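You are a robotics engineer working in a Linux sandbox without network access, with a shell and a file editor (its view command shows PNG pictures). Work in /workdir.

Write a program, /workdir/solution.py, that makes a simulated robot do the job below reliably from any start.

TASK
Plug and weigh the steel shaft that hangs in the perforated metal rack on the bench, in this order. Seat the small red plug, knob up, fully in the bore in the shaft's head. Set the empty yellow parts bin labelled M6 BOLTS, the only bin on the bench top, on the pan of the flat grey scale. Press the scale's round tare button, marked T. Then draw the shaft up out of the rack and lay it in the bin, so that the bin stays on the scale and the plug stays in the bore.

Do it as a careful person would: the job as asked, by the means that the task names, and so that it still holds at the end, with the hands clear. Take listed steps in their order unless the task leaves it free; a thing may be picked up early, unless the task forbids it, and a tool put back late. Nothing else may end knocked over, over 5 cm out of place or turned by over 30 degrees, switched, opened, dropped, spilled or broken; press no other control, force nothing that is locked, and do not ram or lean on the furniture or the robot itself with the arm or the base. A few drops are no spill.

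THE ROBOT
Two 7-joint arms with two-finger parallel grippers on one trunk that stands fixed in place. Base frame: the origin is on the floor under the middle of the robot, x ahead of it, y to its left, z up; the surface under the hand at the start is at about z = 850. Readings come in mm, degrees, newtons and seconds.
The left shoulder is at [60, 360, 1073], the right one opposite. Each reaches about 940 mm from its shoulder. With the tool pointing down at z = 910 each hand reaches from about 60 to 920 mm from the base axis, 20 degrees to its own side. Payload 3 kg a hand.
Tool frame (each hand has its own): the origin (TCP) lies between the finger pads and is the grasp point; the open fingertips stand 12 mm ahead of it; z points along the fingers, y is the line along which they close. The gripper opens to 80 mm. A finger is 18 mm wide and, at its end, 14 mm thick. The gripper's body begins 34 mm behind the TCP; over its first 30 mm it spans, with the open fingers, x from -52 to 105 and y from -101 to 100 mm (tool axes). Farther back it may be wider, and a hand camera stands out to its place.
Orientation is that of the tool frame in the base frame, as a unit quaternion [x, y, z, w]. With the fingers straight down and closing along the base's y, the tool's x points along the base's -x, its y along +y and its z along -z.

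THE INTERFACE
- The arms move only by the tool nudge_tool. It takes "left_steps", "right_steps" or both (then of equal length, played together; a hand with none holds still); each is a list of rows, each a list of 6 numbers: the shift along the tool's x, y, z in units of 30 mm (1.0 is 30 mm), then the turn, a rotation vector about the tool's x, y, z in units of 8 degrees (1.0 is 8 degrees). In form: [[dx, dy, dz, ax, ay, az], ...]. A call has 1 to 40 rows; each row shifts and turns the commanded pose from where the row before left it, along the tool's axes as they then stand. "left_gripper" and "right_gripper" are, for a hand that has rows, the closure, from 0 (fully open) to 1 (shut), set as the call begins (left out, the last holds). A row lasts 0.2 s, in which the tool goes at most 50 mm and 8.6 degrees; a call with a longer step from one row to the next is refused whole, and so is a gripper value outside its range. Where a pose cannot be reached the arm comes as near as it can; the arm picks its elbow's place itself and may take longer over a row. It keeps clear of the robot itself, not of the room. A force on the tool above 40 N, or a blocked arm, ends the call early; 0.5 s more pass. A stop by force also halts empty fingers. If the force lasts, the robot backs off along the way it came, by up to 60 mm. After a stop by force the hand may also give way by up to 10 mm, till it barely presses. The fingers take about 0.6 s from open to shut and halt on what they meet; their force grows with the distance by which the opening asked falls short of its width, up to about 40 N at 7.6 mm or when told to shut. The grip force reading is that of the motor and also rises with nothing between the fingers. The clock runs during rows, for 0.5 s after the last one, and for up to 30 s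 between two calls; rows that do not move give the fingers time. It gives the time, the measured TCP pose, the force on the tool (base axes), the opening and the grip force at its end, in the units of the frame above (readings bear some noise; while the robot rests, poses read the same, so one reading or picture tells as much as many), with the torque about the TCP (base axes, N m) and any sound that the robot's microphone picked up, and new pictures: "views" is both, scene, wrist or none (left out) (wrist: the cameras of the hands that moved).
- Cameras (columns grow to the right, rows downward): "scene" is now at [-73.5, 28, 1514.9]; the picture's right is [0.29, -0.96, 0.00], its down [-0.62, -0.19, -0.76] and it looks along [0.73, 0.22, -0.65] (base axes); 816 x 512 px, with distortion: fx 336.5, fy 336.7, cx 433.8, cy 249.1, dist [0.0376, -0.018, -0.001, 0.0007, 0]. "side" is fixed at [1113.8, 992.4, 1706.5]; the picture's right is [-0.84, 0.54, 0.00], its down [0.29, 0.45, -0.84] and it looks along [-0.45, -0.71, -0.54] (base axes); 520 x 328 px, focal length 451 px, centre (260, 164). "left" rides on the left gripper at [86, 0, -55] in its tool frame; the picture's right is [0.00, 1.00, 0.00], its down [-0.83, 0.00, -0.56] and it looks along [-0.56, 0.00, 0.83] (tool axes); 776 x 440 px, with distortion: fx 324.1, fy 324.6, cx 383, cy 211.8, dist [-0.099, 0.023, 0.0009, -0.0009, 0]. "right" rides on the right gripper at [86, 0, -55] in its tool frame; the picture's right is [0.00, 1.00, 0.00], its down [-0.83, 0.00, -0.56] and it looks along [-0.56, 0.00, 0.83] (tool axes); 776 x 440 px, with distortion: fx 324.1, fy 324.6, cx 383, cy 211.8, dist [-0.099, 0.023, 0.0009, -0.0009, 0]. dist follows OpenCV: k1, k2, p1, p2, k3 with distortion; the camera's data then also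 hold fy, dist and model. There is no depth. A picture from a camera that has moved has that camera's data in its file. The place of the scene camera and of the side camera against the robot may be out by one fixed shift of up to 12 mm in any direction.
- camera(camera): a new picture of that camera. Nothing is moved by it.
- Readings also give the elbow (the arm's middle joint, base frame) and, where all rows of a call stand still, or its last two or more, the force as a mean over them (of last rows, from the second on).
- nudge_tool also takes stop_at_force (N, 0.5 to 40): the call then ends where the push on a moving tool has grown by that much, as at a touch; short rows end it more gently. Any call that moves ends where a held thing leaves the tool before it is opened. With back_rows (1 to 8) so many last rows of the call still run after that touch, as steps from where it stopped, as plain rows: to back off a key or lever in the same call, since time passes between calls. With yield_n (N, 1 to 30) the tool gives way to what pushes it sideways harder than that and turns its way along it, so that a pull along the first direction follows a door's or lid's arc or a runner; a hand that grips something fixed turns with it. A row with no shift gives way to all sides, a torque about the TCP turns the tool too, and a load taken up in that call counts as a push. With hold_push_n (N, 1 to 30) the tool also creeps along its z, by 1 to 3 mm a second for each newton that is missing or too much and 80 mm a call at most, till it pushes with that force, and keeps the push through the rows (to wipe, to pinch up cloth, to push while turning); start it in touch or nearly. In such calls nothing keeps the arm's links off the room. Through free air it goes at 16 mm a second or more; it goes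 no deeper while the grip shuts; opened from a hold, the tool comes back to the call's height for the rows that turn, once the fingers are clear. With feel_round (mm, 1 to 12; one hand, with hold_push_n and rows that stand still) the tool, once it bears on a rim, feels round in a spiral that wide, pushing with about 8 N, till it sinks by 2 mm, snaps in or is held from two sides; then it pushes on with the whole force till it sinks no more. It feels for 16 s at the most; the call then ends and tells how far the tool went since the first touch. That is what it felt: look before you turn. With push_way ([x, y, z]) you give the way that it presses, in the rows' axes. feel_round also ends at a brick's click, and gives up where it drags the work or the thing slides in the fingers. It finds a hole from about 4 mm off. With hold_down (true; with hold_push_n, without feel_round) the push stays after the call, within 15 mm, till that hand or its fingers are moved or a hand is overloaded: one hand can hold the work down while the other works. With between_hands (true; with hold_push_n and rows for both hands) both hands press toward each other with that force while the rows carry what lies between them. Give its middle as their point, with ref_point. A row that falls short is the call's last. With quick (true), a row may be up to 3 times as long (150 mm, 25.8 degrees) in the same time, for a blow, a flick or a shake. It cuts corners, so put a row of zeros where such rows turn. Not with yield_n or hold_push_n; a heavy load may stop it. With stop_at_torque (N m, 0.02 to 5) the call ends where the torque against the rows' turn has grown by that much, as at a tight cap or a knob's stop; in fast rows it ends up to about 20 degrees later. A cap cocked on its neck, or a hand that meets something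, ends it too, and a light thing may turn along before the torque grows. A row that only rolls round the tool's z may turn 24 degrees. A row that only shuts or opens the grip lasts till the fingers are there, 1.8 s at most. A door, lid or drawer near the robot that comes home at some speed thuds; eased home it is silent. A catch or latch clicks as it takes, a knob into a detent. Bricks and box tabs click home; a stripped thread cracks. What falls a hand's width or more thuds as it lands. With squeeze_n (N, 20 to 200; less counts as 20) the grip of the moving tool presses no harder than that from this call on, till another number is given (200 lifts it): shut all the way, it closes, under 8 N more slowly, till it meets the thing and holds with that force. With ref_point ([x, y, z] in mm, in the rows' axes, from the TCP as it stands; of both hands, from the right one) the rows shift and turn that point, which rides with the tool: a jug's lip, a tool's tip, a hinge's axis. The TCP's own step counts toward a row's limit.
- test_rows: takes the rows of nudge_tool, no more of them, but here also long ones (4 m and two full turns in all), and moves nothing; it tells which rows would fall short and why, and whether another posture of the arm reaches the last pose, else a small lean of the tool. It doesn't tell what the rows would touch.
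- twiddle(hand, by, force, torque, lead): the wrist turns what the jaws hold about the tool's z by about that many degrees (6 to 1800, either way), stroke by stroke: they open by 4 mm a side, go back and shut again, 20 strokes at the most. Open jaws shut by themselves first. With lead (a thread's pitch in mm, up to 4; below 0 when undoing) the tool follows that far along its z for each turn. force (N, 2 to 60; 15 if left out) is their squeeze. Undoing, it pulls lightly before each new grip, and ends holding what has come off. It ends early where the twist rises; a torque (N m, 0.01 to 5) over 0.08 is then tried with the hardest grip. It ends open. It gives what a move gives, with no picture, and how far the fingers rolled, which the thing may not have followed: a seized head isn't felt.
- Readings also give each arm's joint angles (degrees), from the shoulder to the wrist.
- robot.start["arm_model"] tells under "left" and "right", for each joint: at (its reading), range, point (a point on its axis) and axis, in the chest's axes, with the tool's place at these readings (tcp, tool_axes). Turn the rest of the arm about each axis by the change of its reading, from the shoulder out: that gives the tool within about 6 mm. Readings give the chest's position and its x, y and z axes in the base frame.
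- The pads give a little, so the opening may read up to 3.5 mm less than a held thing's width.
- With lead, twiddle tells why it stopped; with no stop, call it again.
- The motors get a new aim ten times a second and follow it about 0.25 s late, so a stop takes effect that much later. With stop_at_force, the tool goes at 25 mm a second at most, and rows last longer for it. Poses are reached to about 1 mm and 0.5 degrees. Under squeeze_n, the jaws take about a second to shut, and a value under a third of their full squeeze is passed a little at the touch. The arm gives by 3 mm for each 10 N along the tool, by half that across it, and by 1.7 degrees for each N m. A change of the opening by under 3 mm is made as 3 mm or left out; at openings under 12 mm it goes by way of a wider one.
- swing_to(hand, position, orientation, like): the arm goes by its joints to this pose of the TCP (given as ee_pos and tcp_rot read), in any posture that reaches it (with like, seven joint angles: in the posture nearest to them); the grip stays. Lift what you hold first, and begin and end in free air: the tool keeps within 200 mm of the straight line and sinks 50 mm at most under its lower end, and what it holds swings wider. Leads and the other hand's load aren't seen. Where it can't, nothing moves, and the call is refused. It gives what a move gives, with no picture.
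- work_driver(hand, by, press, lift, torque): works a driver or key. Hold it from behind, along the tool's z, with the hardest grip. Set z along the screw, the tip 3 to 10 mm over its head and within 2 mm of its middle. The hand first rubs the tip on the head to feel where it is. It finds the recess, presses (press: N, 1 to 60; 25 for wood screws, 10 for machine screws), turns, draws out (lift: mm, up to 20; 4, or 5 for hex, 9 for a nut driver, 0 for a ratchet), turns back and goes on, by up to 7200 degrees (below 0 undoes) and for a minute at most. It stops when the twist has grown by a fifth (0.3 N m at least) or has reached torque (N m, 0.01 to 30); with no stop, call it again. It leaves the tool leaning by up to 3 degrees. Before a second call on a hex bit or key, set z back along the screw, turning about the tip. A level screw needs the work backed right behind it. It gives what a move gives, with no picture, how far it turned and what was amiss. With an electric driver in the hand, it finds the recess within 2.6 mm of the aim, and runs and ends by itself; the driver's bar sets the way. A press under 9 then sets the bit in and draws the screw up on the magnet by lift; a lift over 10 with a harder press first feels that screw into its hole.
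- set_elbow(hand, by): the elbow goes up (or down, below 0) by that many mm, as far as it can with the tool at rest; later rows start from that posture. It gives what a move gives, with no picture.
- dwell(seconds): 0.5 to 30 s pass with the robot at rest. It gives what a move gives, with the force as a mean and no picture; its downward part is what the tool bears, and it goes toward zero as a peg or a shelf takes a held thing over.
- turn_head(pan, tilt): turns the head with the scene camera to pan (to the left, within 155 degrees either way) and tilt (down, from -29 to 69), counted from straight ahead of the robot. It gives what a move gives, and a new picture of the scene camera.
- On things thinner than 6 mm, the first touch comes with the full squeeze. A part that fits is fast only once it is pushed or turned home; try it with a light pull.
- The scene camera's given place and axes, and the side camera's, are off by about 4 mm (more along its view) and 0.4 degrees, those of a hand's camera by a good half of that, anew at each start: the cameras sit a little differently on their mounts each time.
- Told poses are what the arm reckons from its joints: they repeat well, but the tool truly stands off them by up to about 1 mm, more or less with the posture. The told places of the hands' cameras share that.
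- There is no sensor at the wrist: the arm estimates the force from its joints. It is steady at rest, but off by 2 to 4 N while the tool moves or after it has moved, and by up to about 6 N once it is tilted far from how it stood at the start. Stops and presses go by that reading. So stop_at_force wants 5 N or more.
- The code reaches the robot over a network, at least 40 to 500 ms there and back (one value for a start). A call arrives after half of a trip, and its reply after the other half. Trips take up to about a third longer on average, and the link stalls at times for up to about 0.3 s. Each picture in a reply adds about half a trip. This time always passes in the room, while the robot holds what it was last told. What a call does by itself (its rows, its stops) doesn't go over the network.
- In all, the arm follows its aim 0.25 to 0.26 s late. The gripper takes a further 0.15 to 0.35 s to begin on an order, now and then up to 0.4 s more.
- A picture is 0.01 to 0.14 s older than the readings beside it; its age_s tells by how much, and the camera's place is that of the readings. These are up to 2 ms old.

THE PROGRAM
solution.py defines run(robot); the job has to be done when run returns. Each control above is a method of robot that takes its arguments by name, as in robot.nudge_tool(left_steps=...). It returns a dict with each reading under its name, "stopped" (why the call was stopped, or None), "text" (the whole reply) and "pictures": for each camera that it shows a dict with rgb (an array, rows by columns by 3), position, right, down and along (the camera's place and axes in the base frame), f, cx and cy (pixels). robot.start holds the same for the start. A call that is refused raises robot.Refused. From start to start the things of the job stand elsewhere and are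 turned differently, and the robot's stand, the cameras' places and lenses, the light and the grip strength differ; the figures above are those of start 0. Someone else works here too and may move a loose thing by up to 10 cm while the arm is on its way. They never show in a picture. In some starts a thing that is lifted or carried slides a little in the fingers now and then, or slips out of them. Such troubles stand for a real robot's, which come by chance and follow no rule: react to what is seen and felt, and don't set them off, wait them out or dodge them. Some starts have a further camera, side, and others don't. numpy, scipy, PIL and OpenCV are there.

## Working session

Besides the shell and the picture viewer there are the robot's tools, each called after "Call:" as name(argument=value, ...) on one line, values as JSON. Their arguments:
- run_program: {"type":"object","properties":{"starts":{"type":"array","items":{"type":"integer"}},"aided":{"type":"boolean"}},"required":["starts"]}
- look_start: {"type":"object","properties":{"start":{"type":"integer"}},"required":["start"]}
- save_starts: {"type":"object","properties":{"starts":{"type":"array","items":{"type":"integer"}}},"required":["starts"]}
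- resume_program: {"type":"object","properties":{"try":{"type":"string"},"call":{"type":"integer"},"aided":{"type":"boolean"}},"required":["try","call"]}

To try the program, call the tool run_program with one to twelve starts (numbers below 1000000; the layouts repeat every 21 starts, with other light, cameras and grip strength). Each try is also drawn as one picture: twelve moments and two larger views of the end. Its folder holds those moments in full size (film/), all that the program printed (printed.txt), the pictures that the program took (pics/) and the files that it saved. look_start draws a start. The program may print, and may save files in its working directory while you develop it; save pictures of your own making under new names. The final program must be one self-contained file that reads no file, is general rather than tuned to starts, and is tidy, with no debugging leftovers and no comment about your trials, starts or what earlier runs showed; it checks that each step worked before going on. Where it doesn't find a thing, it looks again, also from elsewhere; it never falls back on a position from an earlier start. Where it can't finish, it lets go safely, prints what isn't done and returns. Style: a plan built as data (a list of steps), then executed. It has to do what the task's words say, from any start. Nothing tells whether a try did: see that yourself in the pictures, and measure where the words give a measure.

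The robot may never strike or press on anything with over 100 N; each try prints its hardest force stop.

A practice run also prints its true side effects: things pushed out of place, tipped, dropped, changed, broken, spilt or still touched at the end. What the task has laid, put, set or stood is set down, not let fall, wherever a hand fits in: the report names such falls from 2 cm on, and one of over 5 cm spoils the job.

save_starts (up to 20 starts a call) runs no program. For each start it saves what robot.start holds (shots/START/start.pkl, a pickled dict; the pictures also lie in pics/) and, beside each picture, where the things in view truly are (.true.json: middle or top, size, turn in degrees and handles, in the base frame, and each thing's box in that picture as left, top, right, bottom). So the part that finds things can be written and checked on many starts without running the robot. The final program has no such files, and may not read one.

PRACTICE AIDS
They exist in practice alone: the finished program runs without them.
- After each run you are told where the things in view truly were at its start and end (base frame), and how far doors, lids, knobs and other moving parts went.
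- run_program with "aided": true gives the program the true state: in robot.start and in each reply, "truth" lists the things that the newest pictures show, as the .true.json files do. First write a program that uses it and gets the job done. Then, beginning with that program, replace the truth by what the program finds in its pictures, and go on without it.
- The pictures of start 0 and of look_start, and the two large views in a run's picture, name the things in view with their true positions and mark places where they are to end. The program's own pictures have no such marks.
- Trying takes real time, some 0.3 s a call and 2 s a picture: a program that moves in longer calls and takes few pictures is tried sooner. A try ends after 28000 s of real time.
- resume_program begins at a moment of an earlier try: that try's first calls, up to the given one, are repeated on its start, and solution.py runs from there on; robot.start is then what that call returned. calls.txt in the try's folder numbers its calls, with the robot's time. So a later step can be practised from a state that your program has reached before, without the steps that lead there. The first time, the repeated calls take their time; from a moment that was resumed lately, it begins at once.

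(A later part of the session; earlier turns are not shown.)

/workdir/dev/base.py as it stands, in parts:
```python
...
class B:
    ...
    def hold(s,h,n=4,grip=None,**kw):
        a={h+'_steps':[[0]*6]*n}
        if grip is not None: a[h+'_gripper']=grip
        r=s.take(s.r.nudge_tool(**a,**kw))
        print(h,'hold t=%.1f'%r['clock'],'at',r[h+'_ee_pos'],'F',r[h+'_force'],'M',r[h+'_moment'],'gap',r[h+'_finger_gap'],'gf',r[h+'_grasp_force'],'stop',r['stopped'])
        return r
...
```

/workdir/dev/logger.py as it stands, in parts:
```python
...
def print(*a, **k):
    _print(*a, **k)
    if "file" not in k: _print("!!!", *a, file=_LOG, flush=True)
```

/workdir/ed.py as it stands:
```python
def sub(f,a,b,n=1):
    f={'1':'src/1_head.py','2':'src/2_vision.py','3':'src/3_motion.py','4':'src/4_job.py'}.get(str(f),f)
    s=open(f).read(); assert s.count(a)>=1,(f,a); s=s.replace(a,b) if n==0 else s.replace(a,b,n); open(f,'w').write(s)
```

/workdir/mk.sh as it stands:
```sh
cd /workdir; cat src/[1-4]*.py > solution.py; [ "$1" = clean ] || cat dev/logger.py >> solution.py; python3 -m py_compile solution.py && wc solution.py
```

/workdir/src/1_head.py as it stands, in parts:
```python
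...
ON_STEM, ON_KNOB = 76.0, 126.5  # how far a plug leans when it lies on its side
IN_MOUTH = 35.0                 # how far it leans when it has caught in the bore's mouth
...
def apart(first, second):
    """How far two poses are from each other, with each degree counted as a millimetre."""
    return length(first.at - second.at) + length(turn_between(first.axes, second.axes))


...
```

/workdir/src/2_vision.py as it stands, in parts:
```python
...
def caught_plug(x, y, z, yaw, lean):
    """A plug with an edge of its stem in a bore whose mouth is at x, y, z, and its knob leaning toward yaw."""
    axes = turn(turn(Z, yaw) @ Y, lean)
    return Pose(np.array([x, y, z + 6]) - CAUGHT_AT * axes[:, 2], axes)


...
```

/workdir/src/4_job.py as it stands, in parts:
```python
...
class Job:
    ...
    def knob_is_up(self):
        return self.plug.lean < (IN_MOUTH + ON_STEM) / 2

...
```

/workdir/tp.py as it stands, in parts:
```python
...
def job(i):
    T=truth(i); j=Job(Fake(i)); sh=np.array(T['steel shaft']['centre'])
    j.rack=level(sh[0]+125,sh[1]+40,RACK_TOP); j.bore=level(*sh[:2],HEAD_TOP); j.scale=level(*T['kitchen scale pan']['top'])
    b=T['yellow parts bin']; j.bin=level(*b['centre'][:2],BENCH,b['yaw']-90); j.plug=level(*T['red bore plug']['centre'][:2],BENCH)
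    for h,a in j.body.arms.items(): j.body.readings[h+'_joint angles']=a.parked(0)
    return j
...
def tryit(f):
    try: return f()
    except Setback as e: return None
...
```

Call:
run_program(starts=[6,8,3,1,4,7,9,11,16,20])

```text
start 6: the program ran to its end; ended at 107 s after 62 calls; force stops 0; side effects: none; picture: runs/039_start6/film.png
truly, at the start (base frame, mm): red bore plug middle [561.0, -355.0, 867.0], turned -44.0 degrees; shaft bore at A4 top [800.0, 182.0, 999.0], turned -90.0 degrees; yellow parts bin middle [575.0, 433.0, 893.0], turned 103.0 degrees; kitchen scale pan top [623.0, -30.0, 868.0], turned -90.0 degrees; kitchen scale tare button middle [519.0, -85.0, 869.0], slid to -0.0 (shut 0.0, open 2.0); steel shaft middle [800.0, 182.0, 948.0], turned -16.0 degrees; kitchen scale middle [605.0, -30.0, 859.0], turned -90.0 degrees; clamp wedge bolt middle [970.0, 540.0, 1138.0], slid to 0.0 (shut 0.0, open 72.0)
truly, at the end (base frame, mm): red bore plug middle [800.0, 182.0, 1039.0], turned -97.0 degrees; shaft bore at A4 top [800.0, 182.0, 999.0], turned -90.0 degrees; yellow parts bin middle [575.0, 433.0, 893.0], turned 103.0 degrees; kitchen scale pan top [623.0, -30.0, 868.0], turned -90.0 degrees; kitchen scale tare button middle [519.0, -85.0, 869.0], slid to -0.0 (shut 0.0, open 2.0); steel shaft middle [800.0, 182.0, 948.0], turned -16.0 degrees; kitchen scale middle [605.0, -30.0, 859.0], turned -90.0 degrees
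truly, parts that move: kitchen scale tare button slides from 0 (shut) to 2 (open) mm: -0 at the start, -0 to -0 on the way, -0 at the end; clamp wedge bolt slides from 0 (shut) to 72 (open) mm: 0 at the start, 0 to 0 on the way, 0 at the end; right bench drawer slides from 0 (shut) to 340 (open) mm: 0 at the start, 0 to 0 on the way, 0 at the end
seat the plug in the shaft's bore: hook: dropped at [ 0.1 -2.8 -0.4]
Done.

start 8: the program ran to its end; ended at 114 s after 73 calls; force stops 0; side effects: none; picture: runs/039_start8/film.png
truly, at the start (base frame, mm): red bore plug middle [506.0, -214.0, 867.0], turned -104.0 degrees; shaft bore at A4 top [800.0, 282.0, 999.0], turned -90.0 degrees; yellow parts bin middle [609.0, 309.0, 893.0], turned -152.0 degrees; kitchen scale pan top [623.0, 70.0, 868.0], turned -90.0 degrees; kitchen scale tare button middle [519.0, 15.0, 869.0], slid to -0.0 (shut 0.0, open 2.0); steel shaft middle [800.0, 282.0, 948.0], turned -16.0 degrees; kitchen scale middle [605.0, 70.0, 859.0], turned -90.0 degrees
truly, at the end (base frame, mm): red bore plug middle [800.0, 282.0, 1039.0], turned -78.0 degrees; shaft bore at A4 top [800.0, 282.0, 999.0], turned -90.0 degrees; yellow parts bin middle [609.0, 309.0, 893.0], turned -152.0 degrees; kitchen scale pan top [623.0, 70.0, 868.0], turned -90.0 degrees; kitchen scale tare button middle [519.0, 15.0, 869.0], slid to -0.0 (shut 0.0, open 2.0); steel shaft middle [800.0, 282.0, 948.0], turned -16.0 degrees; kitchen scale middle [605.0, 70.0, 859.0], turned -90.0 degrees
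truly, parts that move: kitchen scale tare button slides from 0 (shut) to 2 (open) mm: -0 at the start, -0 to -0 on the way, -0 at the end; clamp wedge bolt slides from 0 (shut) to 72 (open) mm: 0 at the start, 0 to 0 on the way, 0 at the end; right bench drawer slides from 0 (shut) to 340 (open) mm: 0 at the start, 0 to 0 on the way, 0 at the end
seat the plug in the shaft's bore: hook: dropped at [2.3 3.7 5.6]
Done.

start 3: the program ran to its end; ended at 127 s after 66 calls; force stops 0; side effects: none; picture: runs/039_start3/film.png
truly, at the start (base frame, mm): red bore plug middle [509.0, -323.0, 867.0], turned -33.0 degrees; shaft bore at A4 top [700.0, 282.0, 999.0], turned -90.0 degrees; yellow parts bin middle [522.0, 392.0, 893.0], turned 25.0 degrees; kitchen scale pan top [523.0, 70.0, 868.0], turned -90.0 degrees; kitchen scale tare button middle [419.0, 15.0, 869.0], slid to -0.0 (shut 0.0, open 2.0); steel shaft middle [700.0, 282.0, 948.0], turned -16.0 degrees
truly, at the end (base frame, mm): red bore plug middle [700.0, 282.0, 1039.0], turned 0.0 degrees; shaft bore at A4 top [700.0, 282.0, 999.0], turned -89.0 degrees; yellow parts bin middle [522.0, 392.0, 893.0], turned 25.0 degrees; kitchen scale pan top [523.0, 70.0, 868.0], turned -90.0 degrees; kitchen scale tare button middle [419.0, 15.0, 869.0], slid to -0.0 (shut 0.0, open 2.0); steel shaft middle [700.0, 282.0, 948.0], turned -15.0 degrees; kitchen scale middle [505.0, 70.0, 859.0], turned -90.0 degrees
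truly, parts that move: kitchen scale tare button slides from 0 (shut) to 2 (open) mm: -0 at the start, -0 to -0 on the way, -0 at the end; clamp wedge bolt slides from 0 (shut) to 72 (open) mm: 0 at the start, 0 to 0 on the way, 0 at the end; right bench drawer slides from 0 (shut) to 340 (open) mm: 0 at the start, 0 to 0 on the way, 0 at the end
seat the plug in the shaft's bore: hook: dropped at [ 0.6 -0.5  1.3]
Done.

start 1: the program ran to its end; ended at 122 s after 80 calls; force stops 0; side effects: none; picture: runs/039_start1/film.png
truly, at the start (base frame, mm): red bore plug middle [459.0, -862.0, 867.0], turned 50.0 degrees; shaft bore at A4 top [550.0, -368.0, 999.0], turned -90.0 degrees; yellow parts bin middle [350.0, -124.0, 893.0], turned -71.0 degrees; kitchen scale pan top [373.0, -580.0, 868.0], turned -90.0 degrees; kitchen scale tare button middle [269.0, -635.0, 869.0], slid to -0.0 (shut 0.0, open 2.0); steel shaft middle [550.0, -368.0, 948.0], turned -16.0 degrees; clamp wedge bolt middle [720.0, -10.0, 1138.0], slid to 0.0 (shut 0.0, open 72.0); red sealing clamp middle [791.0, 100.0, 1232.0], turned to 100.0 degrees (shut 0.0, open 100.0); leak tester start button middle [510.0, 128.0, 886.0], slid to -0.0 (shut 0.0, open 4.0); laser marker door middle [590.0, 359.0, 1061.0], turned to 0.0 degrees (shut 0.0, open 115.0); kitchen scale middle [355.0, -580.0, 859.0], turned -90.0 degrees; leak tester power switch middle [507.0, 177.0, 879.0], turned to 0.0 degrees (shut 0.0, open 90.0)
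truly, at the end (base frame, mm): red bore plug middle [550.0, -368.0, 1039.0], turned 167.0 degrees; shaft bore at A4 top [550.0, -368.0, 999.0], turned -89.0 degrees; yellow parts bin middle [350.0, -124.0, 893.0], turned -71.0 degrees; kitchen scale pan top [373.0, -580.0, 868.0], turned -90.0 degrees; kitchen scale tare button middle [269.0, -635.0, 869.0], slid to -0.0 (shut 0.0, open 2.0); steel shaft middle [550.0, -368.0, 948.0], turned -15.0 degrees; clamp wedge bolt middle [720.0, -10.0, 1138.0], slid to 0.0 (shut 0.0, open 72.0); kitchen scale middle [355.0, -580.0, 859.0], turned -90.0 degrees
truly, parts that move: kitchen scale tare button slides from 0 (shut) to 2 (open) mm: -0 at the start, -0 to -0 on the way, -0 at the end; clamp wedge bolt slides from 0 (shut) to 72 (open) mm: 0 at the start, 0 to 0 on the way, 0 at the end; red sealing clamp turns from 0 (shut) to 100 (open) degrees: 100 at the start, 100 to 100 on the way, 100 at the end; leak tester start button slides from 0 (shut) to 4 (open) mm: -0 at the start, -0 to -0 on the way, -0 at the end; laser marker door turns from 0 (shut) to 115 (open) degrees: 0 at the start, 0 to 0 on the way, 0 at the end; leak tester power switch turns from 0 (shut) to 90 (open) degrees: 0 at the start, 0 to 0 on the way, 0 at the end; right bench drawer slides from 0 (shut) to 340 (open) mm: 0 at the start, 0 to 0 on the way, 0 at the end
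seat the plug in the shaft's bore: hook: dropped at [-1.7  3.5  3.6]
seat the plug in the shaft's bore: the plug is not where it was
Done.

start 4: the program ran to its end; ended at 195 s after 97 calls; force stops 0; side effects: none; picture: runs/039_start4/film.png
truly, at the start (base frame, mm): red bore plug middle [766.0, -382.0, 867.0], turned -24.0 degrees; shaft bore at A4 top [900.0, 182.0, 999.0], turned -90.0 degrees; yellow parts bin middle [663.0, 310.0, 893.0], turned 5.0 degrees; kitchen scale pan top [723.0, -30.0, 868.0], turned -90.0 degrees; kitchen scale tare button middle [619.0, -85.0, 869.0], slid to -0.0 (shut 0.0, open 2.0); steel shaft middle [900.0, 182.0, 948.0], turned -16.0 degrees
truly, at the end (base frame, mm): red bore plug middle [904.0, 177.0, 1050.0], turned 17.0 degrees; shaft bore at A4 top [900.0, 182.0, 999.0], turned -90.0 degrees; yellow parts bin middle [663.0, 310.0, 893.0], turned 5.0 degrees; kitchen scale pan top [723.0, -30.0, 868.0], turned -90.0 degrees; kitchen scale tare button middle [619.0, -85.0, 869.0], slid to -0.0 (shut 0.0, open 2.0); steel shaft middle [900.0, 182.0, 948.0], turned -16.0 degrees
truly, parts that move: kitchen scale tare button slides from 0 (shut) to 2 (open) mm: -0 at the start, -0 to -0 on the way, -0 at the end; clamp wedge bolt slides from 0 (shut) to 72 (open) mm: 0 at the start, 0 to 0 on the way, 0 at the end; right bench drawer slides from 0 (shut) to 340 (open) mm: 0 at the start, 0 to 0 on the way, 0 at the end
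seat the plug in the shaft's bore: hook: dropped at [-2.5  3.   5.7]
seat the plug in the shaft's bore: no arm can take the plug
seat the plug in the shaft's bore: no arm can take the plug
seat the plug in the shaft's bore: no arm can take the plug
seat the plug in the shaft's bore: no arm can take the plug
seat the plug in the shaft's bore: no arm can take the plug
seat the plug in the shaft's bore: no arm can take the plug
seat the plug in the shaft's bore: no arm can take the plug
seat the plug in the shaft's bore: no arm can take the plug
seat the plug in the shaft's bore: no arm can take the plug
seat the plug in the shaft's bore: no arm can take the plug
seat the plug in the shaft's bore: no arm can take the plug
seat the plug in the shaft's bore: no arm can take the plug
Not done: seat the plug in the shaft's bore

start 7: the program ran to its end; ended at 197 s after 146 calls; force stops 0; side effects: none; picture: runs/039_start7/film.png
truly, at the start (base frame, mm): red bore plug middle [768.0, -379.0, 867.0], turned 122.0 degrees; shaft bore at A4 top [900.0, 182.0, 999.0], turned -90.0 degrees; yellow parts bin middle [716.0, 215.0, 893.0], turned -19.0 degrees; kitchen scale pan top [723.0, -30.0, 868.0], turned -90.0 degrees; kitchen scale tare button middle [619.0, -85.0, 869.0], slid to -0.0 (shut 0.0, open 2.0); steel shaft middle [900.0, 182.0, 948.0], turned -16.0 degrees; kitchen scale middle [705.0, -30.0, 859.0], turned -90.0 degrees
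truly, at the end (base frame, mm): red bore plug middle [900.0, 182.0, 1039.0], turned 176.0 degrees; shaft bore at A4 top [900.0, 182.0, 999.0], turned -89.0 degrees; yellow parts bin middle [716.0, 215.0, 893.0], turned -19.0 degrees; kitchen scale pan top [723.0, -30.0, 868.0], turned -90.0 degrees; kitchen scale tare button middle [619.0, -85.0, 869.0], slid to -0.0 (shut 0.0, open 2.0); steel shaft middle [900.0, 182.0, 948.0], turned -15.0 degrees; kitchen scale middle [705.0, -30.0, 859.0], turned -90.0 degrees
truly, parts that move: kitchen scale tare button slides from 0 (shut) to 2 (open) mm: -0 at the start, -0 to -0 on the way, -0 at the end; clamp wedge bolt slides from 0 (shut) to 72 (open) mm: 0 at the start, 0 to 0 on the way, 0 at the end; right bench drawer slides from 0 (shut) to 340 (open) mm: 0 at the start, 0 to 0 on the way, 0 at the end
seat the plug in the shaft's bore: hook: dropped at [ 2.1 -1.5 -2.7]
seat the plug in the shaft's bore: the plug is not where it was
seat the plug in the shaft's bore: the plug is not where it was
Done.

start 9: the program ran to its end; ended at 600 s after 336 calls; force stops 0; side effects: bore plug on the floor; picture: runs/039_start9/film.png
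truly, at the start (base frame, mm): red bore plug middle [335.0, -274.0, 867.0], turned 65.0 degrees; shaft bore at A4 top [550.0, 232.0, 999.0], turned -90.0 degrees; yellow parts bin middle [357.0, 329.0, 893.0], turned -163.0 degrees; kitchen scale pan top [373.0, 20.0, 868.0], turned -90.0 degrees; kitchen scale tare button middle [269.0, -35.0, 869.0], slid to -0.0 (shut 0.0, open 2.0); steel shaft middle [550.0, 232.0, 948.0], turned -16.0 degrees; clamp wedge bolt middle [720.0, 590.0, 1138.0], slid to 0.0 (shut 0.0, open 72.0); inspection stamp middle [805.0, -55.0, 887.0], turned -90.0 degrees; black jar lid middle [870.0, -130.0, 934.0], turned -90.0 degrees; kitchen scale middle [355.0, 20.0, 859.0], turned -90.0 degrees
truly, at the end (base frame, mm): red bore plug middle [235.0, -675.0, 17.0], turned 163.0 degrees; shaft bore at A4 top [550.0, 232.0, 999.0], turned -90.0 degrees; yellow parts bin middle [357.0, 329.0, 893.0], turned -163.0 degrees; kitchen scale pan top [373.0, 20.0, 868.0], turned -90.0 degrees; kitchen scale tare button middle [269.0, -35.0, 869.0], slid to -0.0 (shut 0.0, open 2.0); steel shaft middle [550.0, 232.0, 948.0], turned -16.0 degrees
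truly, parts that move: kitchen scale tare button slides from 0 (shut) to 2 (open) mm: -0 at the start, -0 to -0 on the way, -0 at the end; clamp wedge bolt slides from 0 (shut) to 72 (open) mm: 0 at the start, 0 to 0 on the way, 0 at the end; right bench drawer slides from 0 (shut) to 340 (open) mm: 0 at the start, 0 to 0 on the way, 0 at the end; red sealing clamp turns from 0 (shut) to 100 (open) degrees: 100 at the start, 100 to 100 on the way, 100 at the end; leak tester start button slides from 0 (shut) to 4 (open) mm: -0 at the start, -0 to -0 on the way, -0 at the end; leak tester power switch turns from 0 (shut) to 90 (open) degrees: 0 at the start, 0 to 0 on the way, 0 at the end
seat the plug in the shaft's bore: hook: dropped at [ 1.3  3.9 10.2]
seat the plug in the shaft's bore: the plug is not to be seen
seat the plug in the shaft's bore: the plug is not to be seen
seat the plug in the shaft's bore: the plug is not to be seen
seat the plug in the shaft's bore: the plug is not to be seen
seat the plug in the shaft's bore: the plug is not to be seen
seat the plug in the shaft's bore: the plug is not to be seen
seat the plug in the shaft's bore: the plug is not to be seen
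seat the plug in the shaft's bore: the plug is not to be seen
seat the plug in the shaft's bore: the plug is not to be seen
seat the plug in the shaft's bore: the plug is not to be seen
seat the plug in the shaft's bore: the plug is not to be seen
seat the plug in the shaft's bore: the plug is not to be seen
seat the plug in the shaft's bore: the plug is not to be seen
Not done: seat the plug in the shaft's bore

start 11: the program ran to its end; ended at 120 s after 60 calls; force stops 0; side effects: none; picture: runs/039_start11/film.png
truly, at the start (base frame, mm): red bore plug middle [641.0, -707.0, 867.0], turned -22.0 degrees; shaft bore at A4 top [750.0, -168.0, 999.0], turned -90.0 degrees; yellow parts bin middle [575.0, 42.0, 893.0], turned -169.0 degrees; kitchen scale pan top [573.0, -380.0, 868.0], turned -90.0 degrees; kitchen scale tare button middle [469.0, -435.0, 869.0], slid to -0.0 (shut 0.0, open 2.0); steel shaft middle [750.0, -168.0, 948.0], turned -16.0 degrees; kitchen scale middle [555.0, -380.0, 859.0], turned -90.0 degrees
truly, at the end (base frame, mm): red bore plug middle [750.0, -168.0, 1039.0], turned 99.0 degrees; shaft bore at A4 top [750.0, -168.0, 999.0], turned -90.0 degrees; yellow parts bin middle [575.0, 42.0, 893.0], turned -169.0 degrees; kitchen scale pan top [573.0, -380.0, 868.0], turned -90.0 degrees; kitchen scale tare button middle [469.0, -435.0, 869.0], slid to -0.0 (shut 0.0, open 2.0); steel shaft middle [750.0, -168.0, 948.0], turned -16.0 degrees; clamp wedge bolt middle [920.0, 190.0, 1138.0], slid to 0.0 (shut 0.0, open 72.0); kitchen scale middle [555.0, -380.0, 859.0], turned -90.0 degrees
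truly, parts that move: kitchen scale tare button slides from 0 (shut) to 2 (open) mm: -0 at the start, -0 to -0 on the way, -0 at the end; right bench drawer slides from 0 (shut) to 340 (open) mm: 0 at the start, 0 to 0 on the way, 0 at the end; clamp wedge bolt slides from 0 (shut) to 72 (open) mm: 0 at the start, 0 to 0 on the way, 0 at the end
seat the plug in the shaft's bore: hook: dropped at [ 2.8  3.  -2.5]
Done.

start 16: the program ran to its end; ended at 97 s after 58 calls; force stops 0; side effects: none; picture: runs/039_start16/film.png
truly, at the start (base frame, mm): red bore plug middle [523.0, -723.0, 867.0], turned -149.0 degrees; shaft bore at A4 top [750.0, -168.0, 999.0], turned -90.0 degrees; yellow parts bin middle [533.0, -90.0, 893.0], turned 46.0 degrees; kitchen scale pan top [573.0, -380.0, 868.0], turned -90.0 degrees; kitchen scale tare button middle [469.0, -435.0, 869.0], slid to -0.0 (shut 0.0, open 2.0); steel shaft middle [750.0, -168.0, 948.0], turned -16.0 degrees; kitchen scale middle [555.0, -380.0, 859.0], turned -90.0 degrees
truly, at the end (base frame, mm): red bore plug middle [750.0, -168.0, 1039.0], turned 41.0 degrees; shaft bore at A4 top [750.0, -168.0, 999.0], turned -90.0 degrees; yellow parts bin middle [533.0, -90.0, 893.0], turned 46.0 degrees; kitchen scale pan top [573.0, -380.0, 868.0], turned -90.0 degrees; kitchen scale tare button middle [469.0, -435.0, 869.0], slid to -0.0 (shut 0.0, open 2.0); steel shaft middle [750.0, -168.0, 948.0], turned -16.0 degrees; clamp wedge bolt middle [920.0, 190.0, 1138.0], slid to 0.0 (shut 0.0, open 72.0); kitchen scale middle [555.0, -380.0, 859.0], turned -90.0 degrees
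truly, parts that move: kitchen scale tare button slides from 0 (shut) to 2 (open) mm: -0 at the start, -0 to -0 on the way, -0 at the end; clamp wedge bolt slides from 0 (shut) to 72 (open) mm: 0 at the start, 0 to 0 on the way, 0 at the end; right bench drawer slides from 0 (shut) to 340 (open) mm: 0 at the start, 0 to 0 on the way, 0 at the end
seat the plug in the shaft's bore: hook: dropped at [ 3.3 -1.5  4.6]
Done.

start 20: the program ran to its end; ended at 145 s after 89 calls; force stops 0; side effects: none; picture: runs/039_start20/film.png
truly, at the start (base frame, mm): red bore plug middle [565.0, -291.0, 867.0], turned 41.0 degrees; shaft bore at A4 top [800.0, 82.0, 999.0], turned -90.0 degrees; yellow parts bin middle [605.0, 248.0, 893.0], turned 79.0 degrees; kitchen scale pan top [623.0, -130.0, 868.0], turned -90.0 degrees; kitchen scale tare button middle [519.0, -185.0, 869.0], slid to -0.0 (shut 0.0, open 2.0); steel shaft middle [800.0, 82.0, 948.0], turned -16.0 degrees; kitchen scale middle [605.0, -130.0, 859.0], turned -90.0 degrees
truly, at the end (base frame, mm): red bore plug middle [800.0, 82.0, 1039.0], turned 32.0 degrees; shaft bore at A4 top [800.0, 82.0, 999.0], turned -90.0 degrees; yellow parts bin middle [605.0, 248.0, 893.0], turned 79.0 degrees; kitchen scale pan top [623.0, -130.0, 868.0], turned -90.0 degrees; kitchen scale tare button middle [519.0, -185.0, 869.0], slid to -0.0 (shut 0.0, open 2.0); steel shaft middle [800.0, 82.0, 948.0], turned -16.0 degrees; kitchen scale middle [605.0, -130.0, 859.0], turned -90.0 degrees
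truly, parts that move: kitchen scale tare button slides from 0 (shut) to 2 (open) mm: -0 at the start, -0 to -0 on the way, -0 at the end; clamp wedge bolt slides from 0 (shut) to 72 (open) mm: 0 at the start, 0 to 0 on the way, 0 at the end; right bench drawer slides from 0 (shut) to 340 (open) mm: 0 at the start, 0 to 0 on the way, 0 at the end
seat the plug in the shaft's bore: hook: dropped at [-1.8 -1.8  4.3]
seat the plug in the shaft's bore: no arm can take the plug
seat the plug in the shaft's bore: no arm can take the plug
seat the plug in the shaft's bore: no arm can take the plug
seat the plug in the shaft's bore: no arm can take the plug
seat the plug in the shaft's bore: no arm can take the plug
seat the plug in the shaft's bore: no arm can take the plug
seat the plug in the shaft's bore: no arm can take the plug
Done.
```

```bash
cd /workdir && cat > /tmp/e.py <<'E'
from ed import sub
sub(4,'''            askew = self.knob_is_up() and self.plug.lean > 1        # seen end on, its lean shows only roughly
            if apart(self.plug, known) < (20 if askew else 2.5):
''','''            if apart(self.plug, known) < (20 if self.plug_is_askew() else 2.5):     # a lean shows only roughly
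''')
sub(4,'''        return self.plug.lean < (IN_MOUTH + ON_STEM) / 2
''','''        return self.plug.lean < (IN_MOUTH + ON_STEM) / 2

    def plug_is_askew(self):
        return self.knob_is_up() and self.plug.lean > 1
''')
sub(4,'''        holds = [(15, 180), (30, 180), (45, 180)] + ([] if goal == "bore" else [(0, 180), (10, 0), (25, 0)])
''','''        holds = [(tilt, 180) for tilt in ((15, 30, 45, 60) if self.plug_is_askew() else (15, 30, 45))]
        holds += [] if goal == "bore" else [(0, 180), (10, 0), (25, 0)]
''')
E
PYTHONPATH=. python3 /tmp/e.py; cat > /tmp/t4.py <<'E'
import sys; sys.path.insert(0,'/workdir')
from tp import *
for i in range(21):
    out=[]
    for yaw in range(0,360,45):
        j=job(i); j.plug=caught_plug(*j.bore.at,yaw,38); r=tryit(j.plug_route)
        out.append('NONE' if r is None else f"{r.hand[0]}{r.choice.goal[0]}{180-r.choice.hold.lean:.0f}:{r.score:.0f}")
    print(i,j.bore.at[:2],*out)
E
python3 /tmp/t4.py
```

```text
0 [800. 182.] lb60:14 lb30:17 lb30:19 lb30:19 lb30:19 lb30:19 lb30:19 lb45:17
1 [ 550. -368.] rb30:19 rb30:19 rb30:19 rb30:19 rb30:19 rb30:17 rb30:18 rb30:18
2 [650. 232.] lb30:19 lb30:19 lb30:19 lb30:19 rb30:20 rb30:19 rb30:19 lb30:19
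3 [700. 282.] lb30:19 lb30:19 lb30:19 lb30:19 lb30:19 lb30:19 lb30:19 lb30:19
4 [900. 182.] NONE lb60:13 lb45:17 lb45:18 lb45:17 lb45:17 lb45:17 NONE
5 [600.  82.] rb30:19 lb30:19 rb30:19 lb30:19 rb30:19 lb30:19 lb30:19 lb30:19
6 [800. 182.] lb60:14 lb30:17 lb30:19 lb30:19 lb30:19 lb30:19 lb30:19 lb45:17
7 [900. 182.] NONE lb60:13 lb45:17 lb45:18 lb45:17 lb45:17 lb45:17 NONE
8 [800. 282.] lb45:16 lb30:17 lb30:19 lb30:19 lb30:19 lb30:19 lb30:19 lb45:17
9 [550. 232.] lb30:19 lb30:19 lb30:19 rb30:19 rb30:19 rb30:19 lb30:19 lb30:19
10 [750. 232.] lb45:17 lb30:19 lb30:19 lb30:19 lb30:19 lb30:19 lb30:19 lb30:19
11 [ 750. -168.] rb45:17 rb45:17 rb30:19 rb30:19 rb30:19 rb30:19 rb30:19 rb30:19
12 [750. 332.] lb45:17 lb30:19 lb30:19 lb30:19 lb30:19 lb30:19 lb30:19 lb30:19
13 [750. -68.] rb45:17 lb30:17 rb30:19 rb30:19 lb30:19 rb30:19 rb30:19 rb30:19
14 [750.  82.] lb45:17 lb30:19 lb30:19 lb30:19 rb30:19 lb30:20 lb30:19 rb45:17
15 [ 550. -368.] rb30:19 rb30:19 rb30:19 rb30:19 rb30:19 rb30:17 rb30:18 rb30:18
16 [ 750. -168.] rb45:17 rb45:17 rb30:19 rb30:19 rb30:19 rb30:19 rb30:19 rb30:19
17 [550.  32.] lb30:19 rb30:19 rb30:19 lb30:19 rb30:19 lb30:19 lb30:19 lb30:19
18 [600. 282.] lb30:19 lb30:19 lb30:19 lb30:19 rb30:20 rb30:19 lb30:19 lb30:19
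19 [600.  82.] rb30:19 lb30:19 rb30:19 lb30:19 rb30:19 lb30:19 lb30:19 lb30:19
20 [800.  82.] lb60:14 lb45:17 lb30:19 lb30:19 lb30:19 lb30:19 lb30:19 rb45:15
```

```bash
cd /workdir && sh mk.sh clean && awk 'length>120' solution.py | head; python3 -m pyflakes solution.py 2>&1 | head; diff <(cat src_bak3/[1-4]*.py) solution.py
```

```text
 1530  9215 76915 solution.py
python3.13: No module named pyflakes
37a38,39
> IN_MOUTH = 35.0                 # how far it leans when it has caught in the bore's mouth
> CAUGHT_AT = 9.5                 # where its axis then crosses the bore's
442a445,450
> def caught_plug(x, y, z, yaw, lean):
>     """A plug with an edge of its stem in a bore whose mouth is at x, y, z, and its knob leaning toward yaw."""
>     axes = turn(turn(Z, yaw) @ Y, lean)
>     return Pose(np.array([x, y, z + 6]) - CAUGHT_AT * axes[:, 2], axes)
> 
> 
466,471c474,489
< def find_seated_plug(picture, bore):
<     """The plug with its stem out of sight in the hanging shaft."""
<     seat = bore - STEM[1] * Z
<     pose = best_pose([picture.fit(blob.rim, PLUG_SOLIDS[:2], level, [*seat, 0], [5, 5, 2, 1])
<                       for blob in red_blobs_near(picture, bore, 25)], 0.6)
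<     return level(*pose.at[:2], seat[2]) if pose and abs(pose.at[2] - seat[2]) < 11 else None
---
> def find_plug_on_shaft(picture, bore):
>     """The plug at the bore: seated with its stem out of sight or, if they fit clearly better, on the rim or askew."""
>     seat, fits = bore - STEM[1] * Z, []
>     for blob in red_blobs_near(picture, bore, 25):
>         pose, share = picture.fit(blob.rim, PLUG_SOLIDS[:2], level, [*seat, 0], [5, 5, 2, 1])
>         if abs(pose.at[2] - seat[2]) < 11 and length((pose.at - seat)[:2]) < 8:
>             fits.append(Fit(level(*pose.at[:2], seat[2]), share + 0.04))
>         pose, share = picture.fit(blob.rim, PLUG_SOLIDS, level, [*bore, 0], [5, 5, 2, 1])
>         if abs(pose.at[2] - bore[2]) < 11:
>             fits.append(Fit(level(*pose.at[:2], bore[2]), share))
>         for yaw in range(0, 360, 90):
>             pose, share = picture.fit(blob.rim, PLUG_SOLIDS, caught_plug, [*bore, yaw, IN_MOUTH], [1.5, 1.5, 2, 60, 4])
>             mouth = pose.place(CAUGHT_AT * Z)[:2]
>             if abs(pose.lean - IN_MOUTH) < 15 and length(mouth - bore[:2]) < 6:
>                 fits.append(Fit(caught_plug(*mouth, bore[2], heading(pose.axes[:, 2]), pose.lean), share))
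>     return best_pose(fits, 0.64)
974c992
<         options = []
---
>         options, blocks = [], self.blocks()
978,980c996,999
<                 axes = pointing(ahead + aside, lean + (34 if spin else -34), spin)
<                 options.append(Option(hand, [looking_at(point, axes, distance)], abs(aside) / 100 + lean / 20, None))
<         route = self.body.choose(options, self.blocks())
---
>                 pose = looking_at(point, pointing(ahead + aside, lean + (34 if spin else -34), spin), distance)
>                 if room_to(blocks, pose.place(FINGER_BALLS[:, :3]), FINGER_BALLS[:, 3]) > 4:
>                     options.append(Option(hand, [pose], abs(aside) / 100 + lean / 20, None))
>         route = self.body.choose(options, blocks)
1085,1086c1104,1111
<         seated = length((known.at - self.bore.at)[:2]) < within and find_seated_plug(picture, self.bore.at)
<         return seated or find_loose_plug(picture, known.at, within, self.floor)
---
>         on_shaft = length((known.at - self.bore.at)[:2]) < within and find_plug_on_shaft(picture, self.bore.at)
>         return on_shaft or find_loose_plug(picture, known.at, within, self.floor)
> 
>     def knob_is_up(self):
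>         return self.plug.lean < (IN_MOUTH + ON_STEM) / 2
> 
>     def plug_is_askew(self):
>         return self.knob_is_up() and self.plug.lean > 1
1097,1098c1122
<         standing = self.plug.lean < 20
<         grip = (level(*self.plug.at, move.pick) if standing else self.plug).then(move.hold)
---
>         grip = self.plug.then(level(0, 0, 0, move.pick)).then(move.hold)
1118c1142,1143
<         holds = [(15, 180), (30, 180), (45, 180)] + ([] if goal == "bore" else [(0, 180), (10, 0), (25, 0)])
---
>         holds = [(tilt, 180) for tilt in ((15, 30, 45, 60) if self.plug_is_askew() else (15, 30, 45))]
>         holds += [] if goal == "bore" else [(0, 180), (10, 0), (25, 0)]
1143c1168
<         if self.plug.lean < 20:
---
>         if self.knob_is_up():
1173c1198
<         """Look at the plug from just above till it is seen twice in one place, following it a little way."""
---
>         """Whether the plug, followed a little way from just above, is seen twice in one place."""
1180,1181c1205,1220
<             if apart(self.plug, known) < 2.5:
<                 return
---
>             if apart(self.plug, known) < (20 if self.plug_is_askew() else 2.5):     # a lean shows only roughly
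>                 return True
>         return False
> 
>     def approach_plug(self):
>         """Bring a hand just above the plug, by a new route if it looks different from there; gives the route."""
>         self.view_plug()
>         for _ in range(2):
>             route = self.plug_route()
>             if route.choice.goal == "bore":
>                 self.sight_bore(route)
>             if self.hover_over_plug(route):
>                 return route
>             if self.plug is None:
>                 break
>             self.rise(route.hand, 66)
1184,1187c1223,1224
<     def take_plug(self, route, gaps):
<         """Grip the plug where a last look shows it, and give the way from there on."""
<         hand, move = route.hand, route.choice
<         self.hover_over_plug(route)
---
>     def take_plug(self, hand, move, gaps):
>         """Grip the plug where the last look showed it, and give the way from there on."""
1196,1197c1233
<         self.view_plug()
<         route = self.plug_route()
---
>         route = self.approach_plug()
1199,1202c1235,1236
<         gaps = KNOB_GAP if self.plug.lean < 20 else FLANGE_GAP
<         if move.goal == "bore":
<             self.sight_bore(route)
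<         *path, put, above = self.take_plug(route, gaps)
---
>         gaps = KNOB_GAP if self.knob_is_up() else FLANGE_GAP
>         *path, put, above = self.take_plug(hand, move, gaps)
1256,1257c1290,1291
<         seen = find_seated_plug(self.body.picture(self.route.hand), self.bore.at)
<         if seen is None or length((seen.at - self.bore.at)[:2]) > 6:
---
>         seen = find_plug_on_shaft(self.body.picture(self.route.hand), self.bore.at)
>         if seen is None or apart(seen, self.bore.shifted(-STEM[1] * Z)) > 6:
```

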